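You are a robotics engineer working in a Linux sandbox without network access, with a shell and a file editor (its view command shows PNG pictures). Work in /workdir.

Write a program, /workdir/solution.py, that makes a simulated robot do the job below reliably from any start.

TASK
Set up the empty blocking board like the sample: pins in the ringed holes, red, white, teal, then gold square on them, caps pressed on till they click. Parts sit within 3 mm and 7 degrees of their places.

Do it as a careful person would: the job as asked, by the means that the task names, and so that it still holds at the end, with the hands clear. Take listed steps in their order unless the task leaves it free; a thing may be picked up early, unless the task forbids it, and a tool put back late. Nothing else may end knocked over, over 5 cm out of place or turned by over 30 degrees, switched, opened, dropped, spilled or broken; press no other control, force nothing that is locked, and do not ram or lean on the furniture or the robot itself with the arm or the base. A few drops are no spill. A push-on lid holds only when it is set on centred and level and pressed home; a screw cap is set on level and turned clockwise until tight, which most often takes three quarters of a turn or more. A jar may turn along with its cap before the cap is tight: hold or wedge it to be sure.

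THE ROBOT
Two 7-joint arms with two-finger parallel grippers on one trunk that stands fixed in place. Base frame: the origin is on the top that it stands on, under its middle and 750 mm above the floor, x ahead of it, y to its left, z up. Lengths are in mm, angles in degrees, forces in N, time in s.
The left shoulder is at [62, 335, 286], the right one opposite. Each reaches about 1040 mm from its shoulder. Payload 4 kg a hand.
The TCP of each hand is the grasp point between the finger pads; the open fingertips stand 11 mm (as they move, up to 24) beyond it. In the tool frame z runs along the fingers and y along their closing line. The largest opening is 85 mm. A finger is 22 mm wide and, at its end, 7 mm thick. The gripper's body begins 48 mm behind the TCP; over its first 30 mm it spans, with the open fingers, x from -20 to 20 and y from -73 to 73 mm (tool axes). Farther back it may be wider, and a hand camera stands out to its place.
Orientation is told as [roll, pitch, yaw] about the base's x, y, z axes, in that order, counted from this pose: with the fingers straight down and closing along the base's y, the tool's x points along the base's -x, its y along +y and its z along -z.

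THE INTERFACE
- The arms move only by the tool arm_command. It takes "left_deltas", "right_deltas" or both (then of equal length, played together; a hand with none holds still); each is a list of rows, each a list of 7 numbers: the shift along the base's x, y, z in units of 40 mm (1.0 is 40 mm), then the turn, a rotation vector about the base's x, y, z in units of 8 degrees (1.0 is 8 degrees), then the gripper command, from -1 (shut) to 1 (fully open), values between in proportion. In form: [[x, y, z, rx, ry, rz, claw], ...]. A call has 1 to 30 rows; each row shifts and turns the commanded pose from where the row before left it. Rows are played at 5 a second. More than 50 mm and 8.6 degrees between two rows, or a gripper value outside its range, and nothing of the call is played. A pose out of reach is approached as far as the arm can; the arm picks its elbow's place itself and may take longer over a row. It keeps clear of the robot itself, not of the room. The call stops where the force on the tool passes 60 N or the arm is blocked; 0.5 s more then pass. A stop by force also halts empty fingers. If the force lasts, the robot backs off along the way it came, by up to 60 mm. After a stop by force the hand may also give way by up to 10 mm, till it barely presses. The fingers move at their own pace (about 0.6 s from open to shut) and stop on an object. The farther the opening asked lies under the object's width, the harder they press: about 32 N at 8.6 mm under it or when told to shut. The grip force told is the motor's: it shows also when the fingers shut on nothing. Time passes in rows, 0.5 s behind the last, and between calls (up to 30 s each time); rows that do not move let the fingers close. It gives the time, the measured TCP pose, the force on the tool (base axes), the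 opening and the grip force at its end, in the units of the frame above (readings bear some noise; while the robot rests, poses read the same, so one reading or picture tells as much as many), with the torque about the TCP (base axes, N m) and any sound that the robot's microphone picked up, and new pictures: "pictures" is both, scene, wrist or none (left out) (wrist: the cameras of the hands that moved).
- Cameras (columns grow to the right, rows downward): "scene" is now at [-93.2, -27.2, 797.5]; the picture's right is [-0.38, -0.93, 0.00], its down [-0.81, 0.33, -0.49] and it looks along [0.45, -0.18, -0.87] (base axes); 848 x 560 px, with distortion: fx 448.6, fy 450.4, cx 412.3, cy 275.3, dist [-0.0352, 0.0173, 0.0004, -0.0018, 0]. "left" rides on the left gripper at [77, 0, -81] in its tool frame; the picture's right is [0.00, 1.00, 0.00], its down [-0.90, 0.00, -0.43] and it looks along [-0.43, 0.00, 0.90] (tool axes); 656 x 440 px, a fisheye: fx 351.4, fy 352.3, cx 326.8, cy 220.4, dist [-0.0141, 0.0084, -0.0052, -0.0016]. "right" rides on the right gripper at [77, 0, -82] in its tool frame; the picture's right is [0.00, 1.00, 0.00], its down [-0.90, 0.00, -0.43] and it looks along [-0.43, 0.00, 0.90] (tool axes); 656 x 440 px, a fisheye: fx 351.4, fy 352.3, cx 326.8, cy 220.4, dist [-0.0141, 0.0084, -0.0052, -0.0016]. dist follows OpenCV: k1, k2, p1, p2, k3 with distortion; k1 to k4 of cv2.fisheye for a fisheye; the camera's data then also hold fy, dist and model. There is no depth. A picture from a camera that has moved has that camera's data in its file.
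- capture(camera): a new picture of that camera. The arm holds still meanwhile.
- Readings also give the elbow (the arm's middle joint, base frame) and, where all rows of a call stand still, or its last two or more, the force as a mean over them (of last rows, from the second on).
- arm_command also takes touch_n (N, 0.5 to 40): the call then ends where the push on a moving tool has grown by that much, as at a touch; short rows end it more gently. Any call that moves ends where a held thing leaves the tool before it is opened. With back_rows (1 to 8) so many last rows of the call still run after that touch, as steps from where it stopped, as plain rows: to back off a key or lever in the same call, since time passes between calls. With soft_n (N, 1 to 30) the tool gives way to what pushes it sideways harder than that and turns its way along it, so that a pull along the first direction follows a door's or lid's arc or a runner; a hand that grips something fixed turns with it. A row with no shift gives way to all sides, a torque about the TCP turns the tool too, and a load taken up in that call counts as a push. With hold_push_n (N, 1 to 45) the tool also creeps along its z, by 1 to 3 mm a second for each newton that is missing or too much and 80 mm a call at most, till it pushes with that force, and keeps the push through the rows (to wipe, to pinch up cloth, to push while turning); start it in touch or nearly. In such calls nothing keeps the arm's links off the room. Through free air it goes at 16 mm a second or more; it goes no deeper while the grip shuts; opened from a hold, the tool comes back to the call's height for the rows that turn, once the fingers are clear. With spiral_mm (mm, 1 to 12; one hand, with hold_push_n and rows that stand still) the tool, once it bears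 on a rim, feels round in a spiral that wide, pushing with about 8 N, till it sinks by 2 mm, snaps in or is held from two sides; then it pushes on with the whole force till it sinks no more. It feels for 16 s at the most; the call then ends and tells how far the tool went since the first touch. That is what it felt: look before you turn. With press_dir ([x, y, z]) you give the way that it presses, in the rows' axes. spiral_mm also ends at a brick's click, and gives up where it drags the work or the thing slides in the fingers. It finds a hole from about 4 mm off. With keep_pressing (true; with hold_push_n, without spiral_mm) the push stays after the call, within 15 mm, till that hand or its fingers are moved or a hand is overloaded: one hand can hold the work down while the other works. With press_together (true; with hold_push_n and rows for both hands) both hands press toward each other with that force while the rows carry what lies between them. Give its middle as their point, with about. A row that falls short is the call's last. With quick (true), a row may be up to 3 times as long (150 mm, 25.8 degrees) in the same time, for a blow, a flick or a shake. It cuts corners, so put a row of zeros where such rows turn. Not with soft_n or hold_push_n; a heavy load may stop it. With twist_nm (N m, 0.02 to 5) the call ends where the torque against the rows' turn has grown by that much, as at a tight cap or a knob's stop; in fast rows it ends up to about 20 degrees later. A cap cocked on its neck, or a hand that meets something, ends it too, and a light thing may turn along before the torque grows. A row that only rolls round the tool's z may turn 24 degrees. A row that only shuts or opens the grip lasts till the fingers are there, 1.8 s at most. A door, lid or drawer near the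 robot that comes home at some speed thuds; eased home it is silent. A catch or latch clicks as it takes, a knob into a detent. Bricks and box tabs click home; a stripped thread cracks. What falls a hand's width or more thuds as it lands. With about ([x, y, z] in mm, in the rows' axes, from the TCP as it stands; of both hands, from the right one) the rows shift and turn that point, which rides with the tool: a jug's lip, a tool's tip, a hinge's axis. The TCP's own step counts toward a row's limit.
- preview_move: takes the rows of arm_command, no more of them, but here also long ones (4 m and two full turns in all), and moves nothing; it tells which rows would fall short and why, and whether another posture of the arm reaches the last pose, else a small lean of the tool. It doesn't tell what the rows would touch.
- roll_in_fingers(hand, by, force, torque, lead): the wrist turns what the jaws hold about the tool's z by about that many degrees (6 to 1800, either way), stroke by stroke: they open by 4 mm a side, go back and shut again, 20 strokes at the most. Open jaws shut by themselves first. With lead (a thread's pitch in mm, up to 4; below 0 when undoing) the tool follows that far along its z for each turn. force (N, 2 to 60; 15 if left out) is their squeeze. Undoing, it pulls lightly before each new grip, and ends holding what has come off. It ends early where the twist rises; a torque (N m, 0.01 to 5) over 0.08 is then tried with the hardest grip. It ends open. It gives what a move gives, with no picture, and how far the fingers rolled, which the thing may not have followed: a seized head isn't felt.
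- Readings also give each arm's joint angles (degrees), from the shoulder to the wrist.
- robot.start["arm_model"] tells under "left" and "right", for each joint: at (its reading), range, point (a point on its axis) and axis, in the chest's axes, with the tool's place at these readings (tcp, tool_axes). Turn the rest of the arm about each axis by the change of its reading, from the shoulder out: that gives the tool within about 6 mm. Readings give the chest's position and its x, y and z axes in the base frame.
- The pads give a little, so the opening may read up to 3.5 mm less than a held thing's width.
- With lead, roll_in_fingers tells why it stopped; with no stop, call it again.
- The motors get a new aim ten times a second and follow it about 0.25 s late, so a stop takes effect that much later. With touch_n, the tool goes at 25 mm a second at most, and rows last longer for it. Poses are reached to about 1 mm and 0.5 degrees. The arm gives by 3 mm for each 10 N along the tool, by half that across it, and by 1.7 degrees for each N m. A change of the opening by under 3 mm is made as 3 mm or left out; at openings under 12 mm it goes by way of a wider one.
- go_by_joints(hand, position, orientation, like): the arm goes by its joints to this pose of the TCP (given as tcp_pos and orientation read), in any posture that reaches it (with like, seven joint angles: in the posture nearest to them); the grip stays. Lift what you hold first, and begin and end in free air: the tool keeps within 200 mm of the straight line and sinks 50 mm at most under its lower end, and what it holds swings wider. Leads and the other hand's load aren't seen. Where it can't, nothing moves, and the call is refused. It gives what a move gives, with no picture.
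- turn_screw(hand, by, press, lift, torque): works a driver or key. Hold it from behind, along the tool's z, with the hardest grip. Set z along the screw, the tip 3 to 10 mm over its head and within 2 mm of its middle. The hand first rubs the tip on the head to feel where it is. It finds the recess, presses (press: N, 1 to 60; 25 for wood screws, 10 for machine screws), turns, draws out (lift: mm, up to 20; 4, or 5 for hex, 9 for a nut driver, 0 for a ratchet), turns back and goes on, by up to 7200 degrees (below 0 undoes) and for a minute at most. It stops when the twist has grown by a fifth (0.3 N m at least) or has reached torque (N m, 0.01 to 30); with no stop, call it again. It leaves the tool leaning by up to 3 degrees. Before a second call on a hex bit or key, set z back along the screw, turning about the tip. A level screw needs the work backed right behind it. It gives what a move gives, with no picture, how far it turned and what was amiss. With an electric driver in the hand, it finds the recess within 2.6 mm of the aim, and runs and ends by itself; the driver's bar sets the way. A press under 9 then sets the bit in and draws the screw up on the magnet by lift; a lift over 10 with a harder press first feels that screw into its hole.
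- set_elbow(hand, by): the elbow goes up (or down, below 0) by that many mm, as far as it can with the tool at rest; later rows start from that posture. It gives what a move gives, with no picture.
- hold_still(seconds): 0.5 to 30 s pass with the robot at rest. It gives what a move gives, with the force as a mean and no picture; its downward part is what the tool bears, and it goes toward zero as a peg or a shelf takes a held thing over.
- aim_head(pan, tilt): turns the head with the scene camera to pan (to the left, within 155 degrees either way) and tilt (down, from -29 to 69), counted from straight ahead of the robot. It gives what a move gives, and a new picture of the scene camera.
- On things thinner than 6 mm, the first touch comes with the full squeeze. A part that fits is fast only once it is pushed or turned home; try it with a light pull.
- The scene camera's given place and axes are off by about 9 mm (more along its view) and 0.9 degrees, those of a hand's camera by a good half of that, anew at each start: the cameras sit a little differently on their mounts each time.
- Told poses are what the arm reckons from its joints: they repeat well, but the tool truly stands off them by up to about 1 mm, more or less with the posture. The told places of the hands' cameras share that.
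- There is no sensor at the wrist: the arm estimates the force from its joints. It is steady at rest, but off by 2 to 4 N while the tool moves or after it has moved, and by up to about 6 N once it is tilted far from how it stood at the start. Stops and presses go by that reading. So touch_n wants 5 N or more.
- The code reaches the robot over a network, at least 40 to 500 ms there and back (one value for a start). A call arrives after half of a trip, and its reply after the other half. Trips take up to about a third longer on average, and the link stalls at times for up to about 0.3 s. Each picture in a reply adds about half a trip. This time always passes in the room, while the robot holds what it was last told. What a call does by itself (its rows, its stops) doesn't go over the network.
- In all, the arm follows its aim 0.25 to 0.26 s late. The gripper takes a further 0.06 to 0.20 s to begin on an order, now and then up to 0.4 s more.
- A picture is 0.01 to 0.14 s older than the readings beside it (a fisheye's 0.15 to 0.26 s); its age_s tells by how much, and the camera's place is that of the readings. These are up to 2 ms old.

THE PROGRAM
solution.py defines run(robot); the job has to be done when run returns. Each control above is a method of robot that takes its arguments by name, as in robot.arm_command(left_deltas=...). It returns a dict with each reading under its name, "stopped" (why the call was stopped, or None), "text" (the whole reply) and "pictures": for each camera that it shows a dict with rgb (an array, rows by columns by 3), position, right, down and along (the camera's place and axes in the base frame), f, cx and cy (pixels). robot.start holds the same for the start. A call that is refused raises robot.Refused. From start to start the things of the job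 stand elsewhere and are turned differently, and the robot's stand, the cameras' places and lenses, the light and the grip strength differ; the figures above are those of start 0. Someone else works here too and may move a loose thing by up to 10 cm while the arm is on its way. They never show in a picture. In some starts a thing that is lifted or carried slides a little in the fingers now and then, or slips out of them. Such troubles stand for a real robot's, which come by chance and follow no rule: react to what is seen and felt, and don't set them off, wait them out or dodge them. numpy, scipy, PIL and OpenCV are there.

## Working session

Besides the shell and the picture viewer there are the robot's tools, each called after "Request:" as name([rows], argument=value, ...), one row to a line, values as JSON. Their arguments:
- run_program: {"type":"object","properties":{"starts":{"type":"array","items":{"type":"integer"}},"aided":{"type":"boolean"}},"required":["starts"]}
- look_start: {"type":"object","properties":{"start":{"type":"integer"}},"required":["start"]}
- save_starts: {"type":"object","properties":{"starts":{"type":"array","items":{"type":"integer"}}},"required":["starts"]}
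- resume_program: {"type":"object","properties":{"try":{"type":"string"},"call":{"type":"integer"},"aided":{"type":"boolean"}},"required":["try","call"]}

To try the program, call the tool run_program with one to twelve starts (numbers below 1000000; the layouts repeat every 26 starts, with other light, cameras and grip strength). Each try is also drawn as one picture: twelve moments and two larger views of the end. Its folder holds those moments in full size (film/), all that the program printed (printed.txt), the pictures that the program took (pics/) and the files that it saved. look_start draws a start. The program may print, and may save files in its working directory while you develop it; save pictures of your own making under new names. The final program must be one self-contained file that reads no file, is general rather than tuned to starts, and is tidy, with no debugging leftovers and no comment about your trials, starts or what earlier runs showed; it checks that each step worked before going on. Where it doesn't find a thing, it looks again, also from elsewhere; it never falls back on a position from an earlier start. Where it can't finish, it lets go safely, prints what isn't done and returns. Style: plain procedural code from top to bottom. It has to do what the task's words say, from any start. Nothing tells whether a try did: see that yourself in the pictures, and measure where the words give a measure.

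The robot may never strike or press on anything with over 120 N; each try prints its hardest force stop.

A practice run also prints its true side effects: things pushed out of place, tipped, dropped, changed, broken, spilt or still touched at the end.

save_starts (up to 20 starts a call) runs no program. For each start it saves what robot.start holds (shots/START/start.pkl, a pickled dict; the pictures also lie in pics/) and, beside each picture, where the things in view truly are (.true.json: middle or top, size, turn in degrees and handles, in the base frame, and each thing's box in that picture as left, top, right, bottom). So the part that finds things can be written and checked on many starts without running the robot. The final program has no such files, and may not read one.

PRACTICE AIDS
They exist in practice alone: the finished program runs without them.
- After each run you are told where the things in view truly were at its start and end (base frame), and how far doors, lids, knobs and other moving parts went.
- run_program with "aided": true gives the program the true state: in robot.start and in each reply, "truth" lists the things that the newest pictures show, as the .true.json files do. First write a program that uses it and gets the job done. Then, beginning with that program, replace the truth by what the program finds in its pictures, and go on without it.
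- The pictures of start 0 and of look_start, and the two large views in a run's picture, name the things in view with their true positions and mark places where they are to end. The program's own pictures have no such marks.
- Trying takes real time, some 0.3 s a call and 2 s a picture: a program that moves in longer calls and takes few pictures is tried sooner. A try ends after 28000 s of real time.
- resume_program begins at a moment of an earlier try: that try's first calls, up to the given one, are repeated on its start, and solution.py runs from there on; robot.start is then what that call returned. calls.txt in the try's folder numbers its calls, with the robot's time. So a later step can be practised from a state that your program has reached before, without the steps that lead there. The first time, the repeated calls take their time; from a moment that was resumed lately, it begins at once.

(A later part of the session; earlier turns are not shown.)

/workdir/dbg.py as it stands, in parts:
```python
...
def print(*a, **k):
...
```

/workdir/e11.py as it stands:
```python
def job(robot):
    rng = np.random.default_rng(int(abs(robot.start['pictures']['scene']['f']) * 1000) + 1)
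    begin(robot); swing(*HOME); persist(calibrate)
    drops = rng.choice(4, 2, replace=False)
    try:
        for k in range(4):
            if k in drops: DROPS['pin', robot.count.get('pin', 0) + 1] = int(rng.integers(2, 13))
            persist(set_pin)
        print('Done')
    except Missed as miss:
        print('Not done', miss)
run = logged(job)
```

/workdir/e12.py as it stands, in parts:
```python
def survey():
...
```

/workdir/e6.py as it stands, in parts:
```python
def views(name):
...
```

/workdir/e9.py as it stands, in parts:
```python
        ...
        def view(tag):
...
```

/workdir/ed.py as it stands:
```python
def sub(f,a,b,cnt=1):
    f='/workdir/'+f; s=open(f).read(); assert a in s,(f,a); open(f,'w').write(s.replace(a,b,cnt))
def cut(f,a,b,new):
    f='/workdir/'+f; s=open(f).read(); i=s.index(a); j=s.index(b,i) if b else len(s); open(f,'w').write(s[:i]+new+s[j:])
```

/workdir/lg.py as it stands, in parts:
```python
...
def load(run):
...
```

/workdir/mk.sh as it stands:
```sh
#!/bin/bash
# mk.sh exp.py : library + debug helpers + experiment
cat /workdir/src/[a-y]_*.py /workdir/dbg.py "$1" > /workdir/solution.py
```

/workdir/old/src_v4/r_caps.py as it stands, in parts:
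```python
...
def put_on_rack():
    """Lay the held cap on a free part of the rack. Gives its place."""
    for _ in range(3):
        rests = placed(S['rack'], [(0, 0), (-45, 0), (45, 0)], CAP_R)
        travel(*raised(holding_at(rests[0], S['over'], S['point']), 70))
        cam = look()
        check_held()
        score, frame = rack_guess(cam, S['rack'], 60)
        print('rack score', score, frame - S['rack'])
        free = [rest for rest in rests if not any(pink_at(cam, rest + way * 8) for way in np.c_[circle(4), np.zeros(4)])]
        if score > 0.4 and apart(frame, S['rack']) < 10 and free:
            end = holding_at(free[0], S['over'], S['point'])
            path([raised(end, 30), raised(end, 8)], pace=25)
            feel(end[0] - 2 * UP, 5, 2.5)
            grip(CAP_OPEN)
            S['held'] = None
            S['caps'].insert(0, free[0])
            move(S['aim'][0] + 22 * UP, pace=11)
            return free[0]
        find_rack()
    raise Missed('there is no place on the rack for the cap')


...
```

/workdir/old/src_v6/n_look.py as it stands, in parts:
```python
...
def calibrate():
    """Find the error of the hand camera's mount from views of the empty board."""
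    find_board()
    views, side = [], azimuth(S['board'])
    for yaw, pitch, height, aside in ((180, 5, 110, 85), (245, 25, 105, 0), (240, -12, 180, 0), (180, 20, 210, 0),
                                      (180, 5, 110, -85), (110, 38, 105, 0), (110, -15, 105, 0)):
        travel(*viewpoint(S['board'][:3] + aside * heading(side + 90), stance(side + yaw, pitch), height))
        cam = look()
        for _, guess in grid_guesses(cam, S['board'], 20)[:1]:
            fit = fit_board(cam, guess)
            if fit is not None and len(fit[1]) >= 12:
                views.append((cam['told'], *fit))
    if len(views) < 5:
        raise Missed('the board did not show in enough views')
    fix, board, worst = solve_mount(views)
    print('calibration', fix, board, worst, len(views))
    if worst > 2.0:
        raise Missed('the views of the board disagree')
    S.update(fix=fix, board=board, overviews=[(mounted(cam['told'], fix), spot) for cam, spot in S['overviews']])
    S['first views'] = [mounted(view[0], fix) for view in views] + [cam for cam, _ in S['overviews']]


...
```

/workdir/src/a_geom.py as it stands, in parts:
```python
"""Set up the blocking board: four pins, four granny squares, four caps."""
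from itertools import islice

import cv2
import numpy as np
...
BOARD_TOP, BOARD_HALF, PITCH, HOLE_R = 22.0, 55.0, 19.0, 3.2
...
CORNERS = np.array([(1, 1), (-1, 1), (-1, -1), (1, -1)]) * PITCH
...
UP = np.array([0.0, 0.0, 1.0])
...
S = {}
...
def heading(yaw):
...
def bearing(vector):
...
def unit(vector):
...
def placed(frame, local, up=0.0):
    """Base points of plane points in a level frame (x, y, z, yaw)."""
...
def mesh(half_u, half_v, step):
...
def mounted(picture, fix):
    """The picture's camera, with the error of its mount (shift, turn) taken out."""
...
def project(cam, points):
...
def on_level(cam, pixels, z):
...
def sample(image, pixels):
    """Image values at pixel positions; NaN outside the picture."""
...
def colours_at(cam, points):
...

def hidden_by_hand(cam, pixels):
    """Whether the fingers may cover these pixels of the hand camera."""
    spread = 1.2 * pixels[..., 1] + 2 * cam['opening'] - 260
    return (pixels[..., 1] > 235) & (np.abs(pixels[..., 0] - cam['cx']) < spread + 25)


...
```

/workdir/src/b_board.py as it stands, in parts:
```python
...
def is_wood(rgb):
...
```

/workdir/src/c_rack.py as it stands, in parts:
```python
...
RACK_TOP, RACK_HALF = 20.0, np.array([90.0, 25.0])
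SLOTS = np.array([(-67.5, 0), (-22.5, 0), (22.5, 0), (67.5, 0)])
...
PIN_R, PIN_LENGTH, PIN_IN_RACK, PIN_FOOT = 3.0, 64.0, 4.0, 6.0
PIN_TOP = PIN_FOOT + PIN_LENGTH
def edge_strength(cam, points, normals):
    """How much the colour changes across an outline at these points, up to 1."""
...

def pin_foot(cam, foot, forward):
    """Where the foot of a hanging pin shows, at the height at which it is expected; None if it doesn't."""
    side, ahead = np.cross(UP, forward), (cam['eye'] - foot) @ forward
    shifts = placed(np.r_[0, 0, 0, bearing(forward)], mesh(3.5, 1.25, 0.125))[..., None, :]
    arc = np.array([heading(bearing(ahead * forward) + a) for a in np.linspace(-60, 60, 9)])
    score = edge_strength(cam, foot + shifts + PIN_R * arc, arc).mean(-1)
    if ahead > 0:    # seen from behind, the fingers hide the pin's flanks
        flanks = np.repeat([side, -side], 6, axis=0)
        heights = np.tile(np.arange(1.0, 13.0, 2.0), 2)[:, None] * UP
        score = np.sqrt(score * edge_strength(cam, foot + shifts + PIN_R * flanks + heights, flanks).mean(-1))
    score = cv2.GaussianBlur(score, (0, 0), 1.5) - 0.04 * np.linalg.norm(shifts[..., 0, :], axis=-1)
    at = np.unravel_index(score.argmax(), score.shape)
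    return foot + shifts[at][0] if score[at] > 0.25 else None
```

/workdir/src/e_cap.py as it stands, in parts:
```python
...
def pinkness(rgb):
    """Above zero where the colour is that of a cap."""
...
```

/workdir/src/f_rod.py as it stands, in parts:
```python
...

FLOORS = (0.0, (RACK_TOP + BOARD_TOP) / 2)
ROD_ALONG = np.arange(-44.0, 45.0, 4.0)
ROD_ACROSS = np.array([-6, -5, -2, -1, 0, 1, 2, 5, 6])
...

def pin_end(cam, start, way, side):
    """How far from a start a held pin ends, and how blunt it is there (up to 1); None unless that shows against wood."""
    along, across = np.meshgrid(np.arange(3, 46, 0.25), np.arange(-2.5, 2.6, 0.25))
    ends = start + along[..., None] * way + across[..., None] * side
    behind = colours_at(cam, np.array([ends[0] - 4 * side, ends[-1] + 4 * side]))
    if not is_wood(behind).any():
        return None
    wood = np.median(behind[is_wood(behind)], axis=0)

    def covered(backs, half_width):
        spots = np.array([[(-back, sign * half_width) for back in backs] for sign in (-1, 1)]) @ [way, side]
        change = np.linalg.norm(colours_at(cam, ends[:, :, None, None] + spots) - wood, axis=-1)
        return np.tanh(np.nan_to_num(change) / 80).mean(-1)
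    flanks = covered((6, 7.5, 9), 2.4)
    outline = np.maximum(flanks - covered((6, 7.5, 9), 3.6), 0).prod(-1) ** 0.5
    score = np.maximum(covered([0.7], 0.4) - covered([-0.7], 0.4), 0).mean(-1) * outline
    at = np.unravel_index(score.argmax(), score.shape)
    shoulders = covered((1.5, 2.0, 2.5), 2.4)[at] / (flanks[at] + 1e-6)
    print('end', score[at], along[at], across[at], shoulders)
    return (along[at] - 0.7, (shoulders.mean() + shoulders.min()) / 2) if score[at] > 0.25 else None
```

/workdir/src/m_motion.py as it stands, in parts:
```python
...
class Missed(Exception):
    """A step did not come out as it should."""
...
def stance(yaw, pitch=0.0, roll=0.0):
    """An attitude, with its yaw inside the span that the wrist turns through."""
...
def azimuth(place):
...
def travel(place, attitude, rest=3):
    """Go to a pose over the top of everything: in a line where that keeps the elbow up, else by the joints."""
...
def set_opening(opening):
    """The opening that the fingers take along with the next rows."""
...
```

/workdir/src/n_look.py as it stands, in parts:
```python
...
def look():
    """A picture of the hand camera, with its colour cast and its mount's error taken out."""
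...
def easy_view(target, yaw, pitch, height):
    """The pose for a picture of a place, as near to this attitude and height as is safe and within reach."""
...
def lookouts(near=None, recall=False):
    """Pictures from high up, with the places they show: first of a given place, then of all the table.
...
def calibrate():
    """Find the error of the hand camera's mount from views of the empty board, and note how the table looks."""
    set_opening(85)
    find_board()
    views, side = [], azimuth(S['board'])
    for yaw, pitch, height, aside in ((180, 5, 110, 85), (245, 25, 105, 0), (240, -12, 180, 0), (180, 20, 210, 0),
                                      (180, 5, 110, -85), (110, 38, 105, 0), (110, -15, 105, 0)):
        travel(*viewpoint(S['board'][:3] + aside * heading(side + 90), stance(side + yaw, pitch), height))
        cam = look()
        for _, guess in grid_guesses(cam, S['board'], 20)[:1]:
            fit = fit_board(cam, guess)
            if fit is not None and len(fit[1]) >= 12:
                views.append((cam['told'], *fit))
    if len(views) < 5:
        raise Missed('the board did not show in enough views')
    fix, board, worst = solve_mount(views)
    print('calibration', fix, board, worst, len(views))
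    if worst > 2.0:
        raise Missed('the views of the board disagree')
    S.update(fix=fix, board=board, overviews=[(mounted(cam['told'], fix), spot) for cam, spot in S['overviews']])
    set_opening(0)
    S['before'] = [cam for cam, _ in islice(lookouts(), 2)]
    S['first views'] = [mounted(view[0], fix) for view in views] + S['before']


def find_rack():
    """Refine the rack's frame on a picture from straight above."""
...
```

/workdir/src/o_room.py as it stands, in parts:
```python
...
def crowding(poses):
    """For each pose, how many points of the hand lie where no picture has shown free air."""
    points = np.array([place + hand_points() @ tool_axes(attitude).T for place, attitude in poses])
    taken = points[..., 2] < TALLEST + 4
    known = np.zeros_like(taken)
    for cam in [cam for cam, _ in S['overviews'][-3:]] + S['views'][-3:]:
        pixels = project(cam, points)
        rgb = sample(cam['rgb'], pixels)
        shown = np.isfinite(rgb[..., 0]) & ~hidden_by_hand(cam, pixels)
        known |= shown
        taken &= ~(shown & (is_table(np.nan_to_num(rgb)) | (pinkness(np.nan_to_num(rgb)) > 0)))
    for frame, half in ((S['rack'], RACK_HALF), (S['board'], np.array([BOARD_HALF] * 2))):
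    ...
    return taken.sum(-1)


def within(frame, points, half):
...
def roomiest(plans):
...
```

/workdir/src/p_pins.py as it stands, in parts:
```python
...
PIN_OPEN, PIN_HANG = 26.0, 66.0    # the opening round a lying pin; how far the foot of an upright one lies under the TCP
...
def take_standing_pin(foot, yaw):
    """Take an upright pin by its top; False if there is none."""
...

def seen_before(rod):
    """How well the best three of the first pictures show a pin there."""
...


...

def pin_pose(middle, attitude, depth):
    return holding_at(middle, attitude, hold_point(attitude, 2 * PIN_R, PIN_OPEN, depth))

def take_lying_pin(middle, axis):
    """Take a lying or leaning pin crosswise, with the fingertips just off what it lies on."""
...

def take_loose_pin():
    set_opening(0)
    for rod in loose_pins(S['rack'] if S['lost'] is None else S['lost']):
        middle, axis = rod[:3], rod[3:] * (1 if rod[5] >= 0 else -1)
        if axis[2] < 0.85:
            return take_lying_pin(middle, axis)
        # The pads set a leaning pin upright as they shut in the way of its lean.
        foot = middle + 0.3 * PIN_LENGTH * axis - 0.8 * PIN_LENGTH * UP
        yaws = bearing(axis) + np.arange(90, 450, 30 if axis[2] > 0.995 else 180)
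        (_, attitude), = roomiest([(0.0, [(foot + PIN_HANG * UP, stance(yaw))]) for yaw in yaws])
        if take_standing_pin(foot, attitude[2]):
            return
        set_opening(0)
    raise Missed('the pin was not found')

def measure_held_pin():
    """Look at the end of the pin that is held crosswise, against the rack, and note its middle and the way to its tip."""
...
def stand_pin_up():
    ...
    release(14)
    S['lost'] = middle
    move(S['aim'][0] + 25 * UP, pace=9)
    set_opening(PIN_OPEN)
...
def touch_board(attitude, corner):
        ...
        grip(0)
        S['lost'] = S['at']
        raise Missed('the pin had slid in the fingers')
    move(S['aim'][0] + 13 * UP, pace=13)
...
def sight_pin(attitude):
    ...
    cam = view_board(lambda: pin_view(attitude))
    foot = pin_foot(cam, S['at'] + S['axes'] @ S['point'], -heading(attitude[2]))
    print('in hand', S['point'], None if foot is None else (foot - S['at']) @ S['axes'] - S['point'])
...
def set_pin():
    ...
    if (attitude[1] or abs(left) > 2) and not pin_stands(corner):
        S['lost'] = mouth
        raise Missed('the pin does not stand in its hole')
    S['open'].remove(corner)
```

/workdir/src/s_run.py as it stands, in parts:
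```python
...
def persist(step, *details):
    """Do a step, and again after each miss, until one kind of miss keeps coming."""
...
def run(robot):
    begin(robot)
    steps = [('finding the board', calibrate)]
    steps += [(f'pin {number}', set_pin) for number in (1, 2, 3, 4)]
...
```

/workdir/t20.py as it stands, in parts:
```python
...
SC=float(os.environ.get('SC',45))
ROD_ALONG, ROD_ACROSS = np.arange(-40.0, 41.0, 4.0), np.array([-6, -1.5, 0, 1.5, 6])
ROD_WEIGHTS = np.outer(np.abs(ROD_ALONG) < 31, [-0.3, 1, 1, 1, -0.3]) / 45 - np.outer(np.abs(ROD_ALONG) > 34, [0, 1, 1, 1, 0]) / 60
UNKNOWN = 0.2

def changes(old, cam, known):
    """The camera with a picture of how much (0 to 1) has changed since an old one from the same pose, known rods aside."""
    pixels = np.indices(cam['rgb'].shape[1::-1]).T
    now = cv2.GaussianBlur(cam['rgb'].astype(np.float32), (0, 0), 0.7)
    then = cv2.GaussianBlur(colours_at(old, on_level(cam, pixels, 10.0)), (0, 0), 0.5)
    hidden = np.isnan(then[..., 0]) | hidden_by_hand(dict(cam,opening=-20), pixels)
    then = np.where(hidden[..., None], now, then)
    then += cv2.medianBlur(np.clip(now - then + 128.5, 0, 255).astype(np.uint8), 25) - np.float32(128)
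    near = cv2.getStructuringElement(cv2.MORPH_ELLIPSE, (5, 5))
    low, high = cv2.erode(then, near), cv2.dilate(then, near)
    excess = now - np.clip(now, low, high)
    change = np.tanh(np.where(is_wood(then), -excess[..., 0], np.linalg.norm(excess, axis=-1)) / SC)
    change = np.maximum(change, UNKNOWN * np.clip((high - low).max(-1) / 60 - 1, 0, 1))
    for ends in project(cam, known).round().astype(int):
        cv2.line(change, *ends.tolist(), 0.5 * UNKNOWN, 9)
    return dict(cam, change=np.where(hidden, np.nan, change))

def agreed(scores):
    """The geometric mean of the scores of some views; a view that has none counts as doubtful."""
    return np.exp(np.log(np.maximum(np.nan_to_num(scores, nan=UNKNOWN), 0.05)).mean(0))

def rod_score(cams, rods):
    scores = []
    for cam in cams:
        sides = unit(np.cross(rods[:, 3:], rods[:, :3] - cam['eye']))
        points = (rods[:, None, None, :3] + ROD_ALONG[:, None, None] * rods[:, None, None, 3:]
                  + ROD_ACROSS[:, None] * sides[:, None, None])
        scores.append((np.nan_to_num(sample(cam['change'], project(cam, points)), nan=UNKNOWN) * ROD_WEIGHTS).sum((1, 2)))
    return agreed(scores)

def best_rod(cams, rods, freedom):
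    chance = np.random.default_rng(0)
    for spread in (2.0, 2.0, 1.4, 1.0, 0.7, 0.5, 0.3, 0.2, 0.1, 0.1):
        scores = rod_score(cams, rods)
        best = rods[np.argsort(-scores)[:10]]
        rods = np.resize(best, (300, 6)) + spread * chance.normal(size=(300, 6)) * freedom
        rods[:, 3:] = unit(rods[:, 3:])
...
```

View /tmp/a.png

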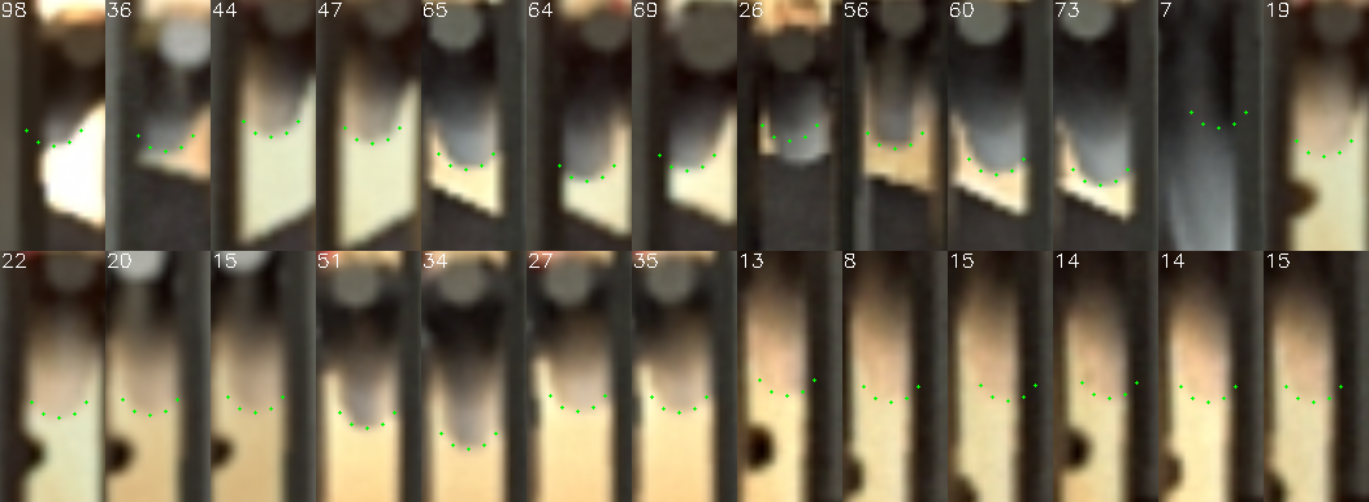

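```bash
cd /workdir; cat > p1.py <<'E'
from ed import *
sub('src/a_geom.py','from itertools import islice\n\n','')
sub('src/a_geom.py','''def hidden_by_hand(cam, pixels):
    """Whether the fingers may cover these pixels of the hand camera."""
    spread = 1.2 * pixels[..., 1] + 2 * cam['opening'] - 260
    return (pixels[..., 1] > 235) & (np.abs(pixels[..., 0] - cam['cx']) < spread + 25)''','''def hidden_by_hand(cam, pixels, margin=40):
    """Whether the fingers may cover these pixels of the hand camera."""
    spread = 1.2 * pixels[..., 1] + 2 * cam['opening'] - 275
    return (pixels[..., 1] > 235) & (np.abs(pixels[..., 0] - cam['cx']) < spread + margin)''')
cut('src/c_rack.py','def pin_foot(',None,'''def foot_from_the_side(cam, foot, forward):
    """Where the foot of a hanging pin shows, at the height at which it is expected; None if it doesn't."""
    side = np.cross(UP, forward)
    shifts = placed(np.r_[0, 0, 0, bearing(forward)], mesh(3.5, 1.25, 0.125))[..., None, :]
    arc = np.array([heading(bearing(forward) + a) for a in np.linspace(-60, 60, 9)])
    flanks = np.repeat([side, -side], 6, axis=0)
    heights = np.tile(np.arange(1.0, 13.0, 2.0), 2)[:, None] * UP
    score = np.sqrt(edge_strength(cam, foot + shifts + PIN_R * arc, arc).mean(-1)
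                    * edge_strength(cam, foot + shifts + PIN_R * flanks + heights, flanks).mean(-1))
    score = cv2.GaussianBlur(score, (0, 0), 1.5) - 0.04 * np.linalg.norm(shifts[..., 0, :], axis=-1)
    at = np.unravel_index(score.argmax(), score.shape)
    return foot + shifts[at][0] if score[at] > 0.25 else None


def foot_from_above(cam, foot, forward):
    """The same for a pin that is seen between the fingers, where it is a little darker than the wood behind it."""
    shifts = np.arange(-4.5, 4.6, 0.125)
    feet = foot + shifts[:, None] * forward
    arc = np.array([heading(bearing(-forward) + a) for a in np.linspace(-45, 45, 9)])
    inside, outside, beyond = [np.nan_to_num(colours_at(cam, feet[:, None] + (PIN_R + out) * arc)).mean(-1)
                               for out in (-0.7, 0.7, 2.0)]
    score = np.median(outside - inside - 1.5 * np.maximum(beyond - outside, 0), axis=-1)
    score = ndimage.gaussian_filter1d(score, 1.5) * (1 - 0.05 * np.abs(shifts))
    return feet[score.argmax()] if score.max() > 6 else None
''')
cut('src/f_rod.py','FLOORS =','def pin_end(','''ROD_ALONG, ROD_ACROSS = np.arange(-40.0, 41.0, 4.0), np.array([-6, -1.5, 0, 1.5, 6])
ROD_WEIGHTS = (np.outer(np.abs(ROD_ALONG) < 31, [-0.3, 1, 1, 1, -0.3]) / 45
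               - np.outer(np.abs(ROD_ALONG) > 34, [0, 1, 1, 1, 0]) / 60)
DOUBTFUL = 0.2


def with_changes(cam, old, known):
    """The camera with a map (0 to 1) of what has changed since an old picture from its pose, some known lines aside."""
    pixels = np.indices(cam['rgb'].shape[1::-1]).T
    now = cv2.GaussianBlur(cam['rgb'].astype(np.float32), (0, 0), 0.7)
    then = cv2.GaussianBlur(colours_at(old, on_level(cam, pixels, 10.0)), (0, 0), 0.5)
    near = cv2.getStructuringElement(cv2.MORPH_ELLIPSE, (5, 5))
    hidden = np.isnan(then[..., 0]) | hidden_by_hand(cam, pixels, 0)
    then = np.where(hidden[..., None], now, then)
    hidden |= cv2.dilate(np.maximum(pinkness(now), pinkness(then)), near, iterations=2) > 10
    then += cv2.medianBlur(np.clip(now - then + 128.5, 0, 255).astype(np.uint8), 25) - np.float32(128)
    low, high = cv2.erode(then, near), cv2.dilate(then, near)
    excess = now - np.clip(now, low, high)
    # A pin is darker than wood; wood that has grown lighter has only lost a shadow.
    change = np.tanh(np.where(is_wood(then), -excess[..., 0], np.linalg.norm(excess, axis=-1)) / 45)
    change = np.maximum(change, DOUBTFUL * np.clip((high - low).max(-1) / 60 - 1, 0, 1))
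    for ends in project(cam, known).round().astype(int):
        cv2.line(change, *ends.tolist(), 0.5 * DOUBTFUL, 9)
    return dict(cam, change=np.where(hidden, DOUBTFUL, change))


def change_at(cam, points):
    return np.nan_to_num(sample(cam['change'], project(cam, points)), nan=DOUBTFUL)


def agreed(scores):
    """The geometric mean of the scores from several views."""
    return np.exp(np.log(np.maximum(scores, 0.05)).mean(0))


def rod_score(cam, rods):
    """How well each of these pins (middle, axis) explains the change in a picture, up to 1."""
    sides = unit(np.cross(rods[:, 3:], rods[:, :3] - cam['eye']))
    points = (rods[:, None, None, :3] + ROD_ALONG[:, None, None] * rods[:, None, None, 3:]
              + ROD_ACROSS[:, None] * sides[:, None, None])
    return (change_at(cam, points) * ROD_WEIGHTS).sum((1, 2))


def best_rod(cams, rods, freedom, bonus):
    """The score (with a bonus) of the pin that fits best, and that pin, found by jittering the best of some."""
    chance = np.random.default_rng(0)
    for spread in (2.0, 2.0, 1.4, 1.0, 0.7, 0.5, 0.3, 0.2, 0.1, 0.1):
        scores = agreed([rod_score(cam, rods) for cam in cams])
        best = rods[np.argsort(-scores)[:10]]
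        rods = np.resize(best, (300, 6)) + spread * chance.normal(size=(300, 6)) * freedom
        rods[:, 3:] = unit(rods[:, 3:])
        rods[:, :3] += 2 * spread * chance.normal(size=(300, 1)) * rods[:, 3:] * freedom[:3]
    return scores.max() + bonus, best[0]


def new_rod(cams, near):
    """The middle and upward axis of the standing, lying or leaning pin that is new in some pictures; None if none is."""
    plane = placed([near[0], near[1], 0, 0], mesh(300, 300, 2.5)).reshape(-1, 3)
    spots = np.concatenate([plane + z * UP for z in np.arange(PIN_R, 85, 4.0)])
    spots = spots[np.argsort(-agreed([change_at(cam, spots) for cam in cams]))[:300]]
    a, b = np.random.default_rng(0).choice(spots, (2, 3000))
    leaning = np.c_[(a + b) / 2, unit(a - b + 0.01)]
    level = np.c_[leaning[:, :3], unit(leaning[:, 3:] * [1, 1, 0])]
    level[:, 2] = np.resize([0, RACK_TOP, BOARD_TOP], len(level)) + PIN_R
    upright = np.c_[a, np.broadcast_to(UP, a.shape)]
    upright[:, 2] = np.resize([0, PIN_FOOT, RACK_TOP, BOARD_TOP], len(upright)) + PIN_LENGTH / 2
    score, rod = max(best_rod(cams, leaning, [1, 1, 1, 0.03, 0.03, 0.03], 0.0),
                     best_rod(cams, level, [1, 1, 0, 0.03, 0.03, 0], 0.06),
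                     best_rod(cams, upright, [1, 1, 0, 0, 0, 0], 0.12), key=lambda fit: fit[0])
    print('rod', score, rod)
    return (rod[:3], rod[3:] * (1 if rod[5] >= 0 else -1)) if score > 0.36 else None


''')
sub('src/n_look.py','''    set_opening(0)
    S['before'] = [cam for cam, _ in islice(lookouts(), 2)]
    S['first views'] = [mounted(view[0], fix) for view in views] + S['before']
''','')
sub('src/n_look.py','from views of the empty board, and note how the table looks."""','from views of the empty board."""')
cut('src/p_pins.py','def seen_before(','def pin_pose(','''def survey(middle):
    """Pictures of the table round a place, from four sides."""
    set_opening(0)
    cams = []
    for yaw in azimuth(middle) + np.array([90, 150, 210, 270]):
        travel(*easy_view(middle + 90 * heading(yaw), yaw, 33.0, 275.0))
        cams.append(look())
    return cams


def note_table():
    """Keep pictures of the way from the rack to the board: a pin that gets lost is found by what has changed."""
    find_rack()
    S['middle'] = np.r_[(S['board'][:2] + S['rack'][:2]) / 2, 0.0]
    S['before'] = survey(S['middle'])


def find_loose_pin():
    """The middle and the upward axis of a pin that is neither in the rack nor set."""
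    done = [k for k in range(4) if k not in S['open']]
    feet = np.vstack([placed(S['board'], CORNERS)[done], placed(S['rack'], SLOTS[:len(done) + 1])])
    known = feet[:, None] + [0 * UP, (PIN_TOP - BOARD_TOP) * UP]
    cams = survey(S['middle'])
    S['views'] += cams
    pin = new_rod([with_changes(cam, old, known) for cam, old in zip(cams, S['before'])], S['middle'])
    if pin is None:
        raise Missed('the pin was not found')
    return pin


''')
cut('src/p_pins.py','def take_loose_pin(','def measure_held_pin(','''def take_loose_pin():
    middle, axis = find_loose_pin()
    if axis[2] < 0.85:
        return take_lying_pin(middle, axis)
    # The pads set a leaning pin upright as they shut in the way of its lean.
    foot = middle + 0.3 * PIN_LENGTH * axis - 0.8 * PIN_LENGTH * UP
    yaws = bearing(axis) + np.arange(90, 450, 30 if axis[2] > 0.995 else 180)
    (_, attitude), = roomiest([(0.0, [(foot + PIN_HANG * UP, stance(yaw))]) for yaw in yaws])
    if not take_standing_pin(foot, attitude[2]):
        raise Missed('the pin was not found')


''')
sub('src/p_pins.py','''    foot = pin_foot(cam, S['at']''','''    locate = foot_from_above if attitude[1] else foot_from_the_side
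    foot = locate(cam, S['at']''')
sub('src/p_pins.py',"    S['lost'] = middle\n","")
sub('src/p_pins.py',"        S['lost'] = S['at']\n","")
sub('src/p_pins.py',"        S['lost'] = mouth\n","")
sub('src/s_run.py',"steps = [('finding the board', calibrate)]","steps = [('finding the board', calibrate), ('finding the rack', note_table)]")
sub('e11.py',"persist(calibrate)","persist(calibrate); persist(note_table)")
E
python3 p1.py; grep -n "lost" src/*.py
cat > t28.py <<'E'
from dev import *
D=pickle.load(open('surv.pkl','rb'))
for d in D:
    known=[p for p in d['pins']+d['gone'] if p['tilt']<10 and 34<p['centre'][2]<40]
    lost=[p for p in d['pins'] if p not in known]
    known=np.array([[np.array(p['centre'])-16*UP,np.array(p['centre'])+32*UP] for p in known]).reshape(-1,2,3)
    t=time.time(); print(d['name'],[(p['centre'],p['tilt']) for p in lost],end=' ')
    new_rod([with_changes(n,o,known) for o,n in zip(d['old'],d['new'])],(d['board'][:2]+d['rack'][:2])/2)
print(time.time()-t)
E
python3 t28.py
```

```text
src/f_rod.py:23:    # A pin is darker than wood; wood that has grown lighter has only lost a shadow.
src/m_motion.py:119:        S.update(held=None, lost=S['at'], caps=[])
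src/p_pins.py:48:    """Keep pictures of the way from the rack to the board: a pin that gets lost is found by what has changed."""
src/q_squares.py:52:    for cam, spot in lookouts(S['lost']):
src/q_squares.py:128:    S['lost'] = S['at']
src/r_caps.py:18:    for cam, _ in lookouts(S['lost']):
src/r_caps.py:19:        S['caps'] = sorted(loose_caps(cam), key=lambda spot: apart(spot, S['rack'] if S['lost'] is None else S['lost']))
src/s_run.py:35:            S['lost'] = S['at']
src/s_run.py:67:              'held': None, 'lost': None, 'misses': 0, 'failed': [], 'views': [], 'overviews': [],
230:72 [] rod 0.26360548512123955 [ 258.02 -395.08   32.      0.      0.      1.  ]
230:96 [([423.0, -132.0, 3.0], 90)] rod 0.9906114591647104 [ 423.55 -130.44    3.      0.78    0.63    0.  ]
230:147 [([469.0, -123.0, 3.0], 90)] rod 0.7331649303184895 [ 468.64 -119.22    3.      0.05   -1.      0.  ]
513:72 [([339.0, -206.0, 3.0], 90)] rod 0.5511487286154401 [ 338.52 -204.17    3.     -0.68    0.73    0.  ]
513:96 [([488.0, -114.0, 3.0], 90)] rod 0.9986146007046703 [ 486.41 -111.86    3.     -0.67   -0.74    0.  ]
513:147 [([383.0, -242.0, 54.0], 0)] rod 0.5588971604484602 [ 380.78 -240.74   54.      0.      0.      1.  ]
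527:99 [([399.0, -123.0, 3.0], 90)] rod 0.9857574803801925 [ 398.82 -120.41    3.     -0.73   -0.68    0.  ]
527:123 [([351.0, -183.0, 54.0], 0)] rod 0.8450048626636211 [ 348.73 -180.2    54.      0.      0.      1.  ]
527:147 [([324.0, -210.0, 3.0], 90), ([300.0, -225.0, 3.0], 90)] rod 0.48915955759694 [ 323.58 -206.71    3.      0.02   -1.      0.  ]
528:102 [([445.0, -196.0, 3.0], 90)] rod 0.7629454053678275 [ 444.68 -194.19    3.     -0.66    0.75    0.  ]
528:126 [([386.0, -70.0, 3.0], 90)] rod 1.0110072789334015 [385.43 -67.26   3.     1.     0.06   0.  ]
528:150 [([345.0, -71.0, 3.0], 90)] rod 0.8726717160834585 [344.02 -67.87   3.    -0.78   0.63   0.  ]
529:72 [([430.0, -83.0, 3.0], 90)] rod 0.988406154674496 [429.87 -81.69   3.     0.96   0.28   0.  ]
529:95 [] rod 0.24441628880328886 [ 264.69 -374.36   32.      0.      0.      1.  ]
529:146 [([267.0, -128.0, 3.0], 90)] rod 0.6221401981391308 [ 266.12 -129.05    3.      0.41    0.91    0.  ]
530:100 [([336.0, -157.0, 3.0], 90)] rod 0.6867367421043169 [ 335.67 -157.13    3.      0.69   -0.72    0.  ]
530:124 [([453.0, -130.0, 3.0], 90)] rod 0.7616823866599305 [ 450.27 -128.37    3.      0.34   -0.94    0.  ]
530:148 [([432.0, -114.0, 7.0], 98)] rod 0.8102991005274415 [ 431.23 -113.73    9.74    0.72    0.66    0.19]
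531:73 [([360.0, -202.0, 3.0], 90)] rod 0.6879383840452789 [ 361.93 -201.71    3.     -0.92    0.38    0.  ]
531:97 [([459.0, -142.0, 14.0], 113)] rod 0.8679179876830946 [ 455.99 -146.09    9.87   -0.59   -0.65   -0.48]
531:148 [([342.0, -170.0, 6.0], 96)] rod 0.451712037029187 [ 343.91 -176.84    6.09   -0.27   -0.13   -0.96]
532:72 [([392.0, -69.0, 3.0], 90)] rod 0.8101951530048188 [395.39 -70.74   3.     0.87  -0.49   0.  ]
532:96 [([350.0, -132.0, 25.0], 90)] rod 0.7044872189208824 [ 353.46 -132.72   23.     -0.87   -0.49    0.  ]
532:147 [([316.0, -142.0, 54.0], 0)] rod 0.5050955796262397 [ 314.29 -142.97   54.      0.      0.      1.  ]
533:72 [] rod 0.2537970171585595 [ 294.6  -358.01   38.      0.      0.      1.  ]
533:123 [([449.0, -115.0, 3.0], 90)] rod 0.9902481087127182 [ 447.85 -113.63    3.      0.58    0.82    0.  ]
533:147 [] rod 0.2724661024432334 [ 292.09 -360.09   32.      0.      0.      1.  ]
534:71 [([364.0, -94.0, 25.0], 90)] rod 0.8288404049942639 [364.51 -97.19  23.     0.77   0.64   0.  ]
534:95 [] rod 0.23611707058480047 [ 154.96 -227.1    54.      0.      0.      1.  ]
534:145 [] rod 0.37577344315864014 [ 411.57 -152.05   32.      0.      0.      1.  ]
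535:98 [([305.0, -138.0, 3.0], 90)] rod 0.6026491145770281 [ 302.02 -134.86    3.      0.99   -0.11    0.  ]
535:122 [([308.0, -135.0, 3.0], 90)] rod 0.3862308977112222 [ 308.68 -130.77    3.      1.     -0.05    0.  ]
535:146 [([304.0, -149.0, 3.0], 90), ([307.0, -95.0, 3.0], 90)] rod 0.604176213630653 [307.2  -91.79   3.     0.96   0.27   0.  ]
536:117 [([462.0, -129.0, 3.0], 90)] rod 0.9517055848899658 [ 461.15 -129.77    3.     -0.16   -0.99    0.  ]
536:144 [([584.0, -164.0, 3.0], 90)] rod 0.8891618588508812 [ 581.72 -160.92    3.      0.59   -0.81    0.  ]
536:168 [([475.0, -127.0, 6.0], 84)] rod 0.8545941601644068 [ 475.39 -126.78    8.32   -0.78   -0.62    0.11]
2.376347064971924
```

```bash
cd /workdir; cat > p1.py <<'E'
from ed import *
sub('src/f_rod.py',"hidden |= cv2.dilate(np.maximum(pinkness(now), pinkness(then)), near, iterations=2) > 10","hidden |= cv2.dilate(cv2.erode(np.maximum(pinkness(now), pinkness(then)), near), near, iterations=3) > 0")
sub('src/f_rod.py','''    level[:, 2] = np.resize([0, RACK_TOP, BOARD_TOP], len(level)) + PIN_R
    upright = np.c_[a, np.broadcast_to(UP, a.shape)]
    upright[:, 2] = np.resize([0, PIN_FOOT, RACK_TOP, BOARD_TOP], len(upright)) + PIN_LENGTH / 2
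''','''    level[:, 2] = floor_under(level[:, :3]) + PIN_R
    feet = np.r_[floor_under(a), np.minimum(floor_under(a), PIN_FOOT)]
    upright = np.c_[np.vstack([a, a])[:, :2], feet + PIN_LENGTH / 2, np.tile(UP, (len(feet), 1))]
''')
sub('src/f_rod.py','score > 0.36','score > 0.4')
sub('src/f_rod.py','def new_rod(','''def floor_under(points):
    return np.select([within(S['board'], points, BOARD_HALF), within(S['rack'], points, RACK_HALF)], [BOARD_TOP, RACK_TOP])


def new_rod(''')
cut('src/p_pins.py','def survey(','def find_loose_pin(','''def note_table():
    """Keep pictures of the way from the rack to the board: a pin that gets lost is found by what has changed."""
    find_rack()
    set_opening(0)
    S.update(middle=np.r_[(S['board'][:2] + S['rack'][:2]) / 2, 0.0], before=[])
    for yaw in azimuth(S['middle']) + np.array([90, 150, 210, 270]):
        pose = easy_view(S['middle'] + 90 * heading(yaw), yaw, 33.0, 275.0)
        travel(*pose)
        S['before'].append((pose, look()))


''')
sub('src/p_pins.py','''    cams = survey(S['middle'])
    S['views'] += cams
    pin = new_rod([with_changes(cam, old, known) for cam, old in zip(cams, S['before'])], S['middle'])
''','''    set_opening(0)
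    for pose, old in S['before']:
        travel(*pose)
        S['views'].append(with_changes(look(), old, known))
    pin = new_rod(S['views'][-len(S['before']):], S['middle'])
''')
sub('src/o_room.py',"S['views'][-3:]","S['views'][-4:]")
sub('t28.py',"    t=time.time(); print","    S.update(board=d['board'],rack=d['rack']); t=time.time(); print")
E
python3 p1.py; python3 t28.py
```

```text
230:72 [] rod 0.26360212098338753 [ 257.96 -395.07   32.      0.      0.      1.  ]
230:96 [([423.0, -132.0, 3.0], 90)] rod 0.9905725673479577 [ 423.59 -130.43    3.     -0.78   -0.62    0.  ]
230:147 [([469.0, -123.0, 3.0], 90)] rod 0.7300062022994267 [ 468.44 -119.65    3.      0.05   -1.      0.  ]
513:72 [([339.0, -206.0, 3.0], 90)] rod 0.5511257447841655 [ 338.57 -204.15    3.      0.68   -0.73    0.  ]
513:96 [([488.0, -114.0, 3.0], 90)] rod 0.9986497113956214 [ 486.37 -111.97    3.     -0.67   -0.74    0.  ]
513:147 [([383.0, -242.0, 54.0], 0)] rod 0.5588971604484602 [ 380.78 -240.74   54.      0.      0.      1.  ]
527:99 [([399.0, -123.0, 3.0], 90)] rod 0.9856896486988567 [ 398.88 -120.31    3.     -0.73   -0.68    0.  ]
527:123 [([351.0, -183.0, 54.0], 0)] rod 0.8452256848991412 [ 348.81 -180.24   54.      0.      0.      1.  ]
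527:147 [([324.0, -210.0, 3.0], 90), ([300.0, -225.0, 3.0], 90)] rod 0.48905001843636153 [ 323.55 -206.68    3.      0.01   -1.      0.  ]
528:102 [([445.0, -196.0, 3.0], 90)] rod 0.762813773691257 [ 444.72 -194.21    3.      0.66   -0.76    0.  ]
528:126 [([386.0, -70.0, 3.0], 90)] rod 1.011015744056919 [385.33 -67.22   3.     1.     0.06   0.  ]
528:150 [([345.0, -71.0, 3.0], 90)] rod 0.8726293662666671 [343.35 -67.45   3.     0.78  -0.63   0.  ]
529:72 [([430.0, -83.0, 3.0], 90)] rod 0.9886469474636166 [429.8  -81.72   3.    -0.96  -0.28   0.  ]
529:95 [] rod 0.24443555499830882 [ 264.66 -374.31   32.      0.      0.      1.  ]
529:146 [([267.0, -128.0, 3.0], 90)] rod 0.6220824749650069 [ 266.18 -128.94    3.      0.41    0.91    0.  ]
530:100 [([336.0, -157.0, 3.0], 90)] rod 0.6867076594220154 [ 335.65 -157.08    3.      0.69   -0.72    0.  ]
530:124 [([453.0, -130.0, 3.0], 90)] rod 0.7559720384217583 [ 450.22 -128.3     3.      0.34   -0.94    0.  ]
530:148 [([432.0, -114.0, 7.0], 98)] rod 0.8102991005274415 [ 431.23 -113.73    9.74    0.72    0.66    0.19]
531:73 [([360.0, -202.0, 3.0], 90)] rod 0.6878956038111876 [ 361.93 -201.63    3.      0.92   -0.38    0.  ]
531:97 [([459.0, -142.0, 14.0], 113)] rod 0.8679179876830946 [ 455.99 -146.09    9.87   -0.59   -0.65   -0.48]
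531:148 [([342.0, -170.0, 6.0], 96)] rod 0.44455010873476186 [ 344.03 -176.7     6.99    0.26    0.14    0.96]
532:72 [([392.0, -69.0, 3.0], 90)] rod 0.7878486876306117 [396.11 -71.19   3.     0.87  -0.49   0.  ]
532:96 [([350.0, -132.0, 25.0], 90)] rod 0.700791174853151 [ 352.48 -133.07   25.      0.88    0.47    0.  ]
532:147 [([316.0, -142.0, 54.0], 0)] rod 0.5050955796262397 [ 314.29 -142.97   54.      0.      0.      1.  ]
533:72 [] rod 0.25300099648798585 [ 290.48 -359.75   32.      0.      0.      1.  ]
533:123 [([449.0, -115.0, 3.0], 90)] rod 0.9903996410500568 [ 447.8  -113.57    3.      0.58    0.81    0.  ]
533:147 [] rod 0.2724834505497019 [ 292.15 -360.05   32.      0.      0.      1.  ]
534:71 [([364.0, -94.0, 25.0], 90)] rod 0.8254486454175889 [364.37 -97.22  25.    -0.77  -0.64   0.  ]
534:95 [] rod 0.23417447972901323 [ 155.08 -354.06   32.      0.      0.      1.  ]
534:145 [] rod 0.354489848514814 [ 411.96 -153.52   38.      0.      0.      1.  ]
535:98 [([305.0, -138.0, 3.0], 90)] rod 0.6027139054484303 [ 302.   -134.85    3.     -0.99    0.11    0.  ]
535:122 [([308.0, -135.0, 3.0], 90)] rod 0.3802519243739623 [ 301.31 -135.03    3.      0.98    0.18    0.  ]
535:146 [([304.0, -149.0, 3.0], 90), ([307.0, -95.0, 3.0], 90)] rod 0.6042204285400083 [307.08 -91.83   3.     0.96   0.27   0.  ]
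536:117 [([462.0, -129.0, 3.0], 90)] rod 0.9518542819854556 [ 461.15 -129.83    3.      0.17    0.99    0.  ]
536:144 [([584.0, -164.0, 3.0], 90)] rod 0.8892168104868583 [ 581.81 -161.03    3.     -0.59    0.81    0.  ]
536:168 [([475.0, -127.0, 6.0], 84)] rod 0.8545941601644068 [ 475.39 -126.78    8.32   -0.78   -0.62    0.11]
2.156318426132202
```

```bash
cd /workdir; cat > p1.py <<'E'
from ed import *
sub('src/f_rod.py',"        scores = agreed([rod_score(cam, rods) for cam in cams])\n","        above_table = rods[:, 2] - np.abs(rods[:, 5]) * PIN_LENGTH / 2 > -4\n        scores = agreed([rod_score(cam, rods) for cam in cams]) * above_table\n")
sub('t28.py',"with_changes(n,o,known)","with_changes(dict(n,opening=0),o,known)")
E
python3 p1.py; python3 t28.py | cut -c1-150 | awk '/513|531|\[\]|535|527/'; ./mk.sh e11.py
```

```text
230:72 [] rod 0.25973189668735963 [ 248.65 -321.06   32.      0.      0.      1.  ]
513:72 [([339.0, -206.0, 3.0], 90)] rod 0.9262143415222364 [ 339.06 -204.71    3.      0.69   -0.72    0.  ]
513:96 [([488.0, -114.0, 3.0], 90)] rod 0.9986497113956214 [ 486.37 -111.97    3.     -0.67   -0.74    0.  ]
513:147 [([383.0, -242.0, 54.0], 0)] rod 0.5726881277823008 [ 379.94 -238.92   54.      0.      0.      1.  ]
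527:99 [([399.0, -123.0, 3.0], 90)] rod 0.9856896486988567 [ 398.88 -120.31    3.     -0.73   -0.68    0.  ]
527:123 [([351.0, -183.0, 54.0], 0)] rod 0.8507505996769854 [ 348.76 -180.14   54.      0.      0.      1.  ]
527:147 [([324.0, -210.0, 3.0], 90), ([300.0, -225.0, 3.0], 90)] rod 0.808550823723633 [ 299.01 -221.28    3.      0.43    0.9     0.  ]
529:95 [] rod 0.24441416479521982 [ 264.76 -374.29   32.      0.      0.      1.  ]
530:148 [([432.0, -114.0, 7.0], 98)] rod 0.8102991005274415 [ 431.23 -113.73    9.74    0.72    0.66    0.19]
531:73 [([360.0, -202.0, 3.0], 90)] rod 0.9829903168742395 [ 360.75 -201.38    3.      0.93   -0.38    0.  ]
531:97 [([459.0, -142.0, 14.0], 113)] rod 0.8656928813254505 [ 455.9  -146.03   10.79    0.59    0.66    0.46]
531:148 [([342.0, -170.0, 6.0], 96)] rod 0.49016305808561017 [ 346.38 -181.13   32.      0.      0.      1.  ]
532:147 [([316.0, -142.0, 54.0], 0)] rod 0.5130719097365495 [ 314.28 -142.95   54.      0.      0.      1.  ]
533:72 [] rod 0.25300099648798585 [ 290.48 -359.75   32.      0.      0.      1.  ]
533:147 [] rod 0.2724834505497019 [ 292.15 -360.05   32.      0.      0.      1.  ]
534:95 [] rod 0.237705217572159 [169.42 117.83  32.     0.     0.     1.  ]
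534:145 [] rod 0.3545514966952239 [ 411.97 -153.51   38.      0.      0.      1.  ]
535:98 [([305.0, -138.0, 3.0], 90)] rod 0.61713795439802 [ 302.17 -134.92    3.      0.99   -0.11    0.  ]
535:122 [([308.0, -135.0, 3.0], 90)] rod 0.3924289552035344 [ 312.76 -130.88    3.      1.     -0.06    0.  ]
535:146 [([304.0, -149.0, 3.0], 90), ([307.0, -95.0, 3.0], 90)] rod 0.6041364526005162 [307.01 -91.78   3.     0.96   0.27   0.  ]
```

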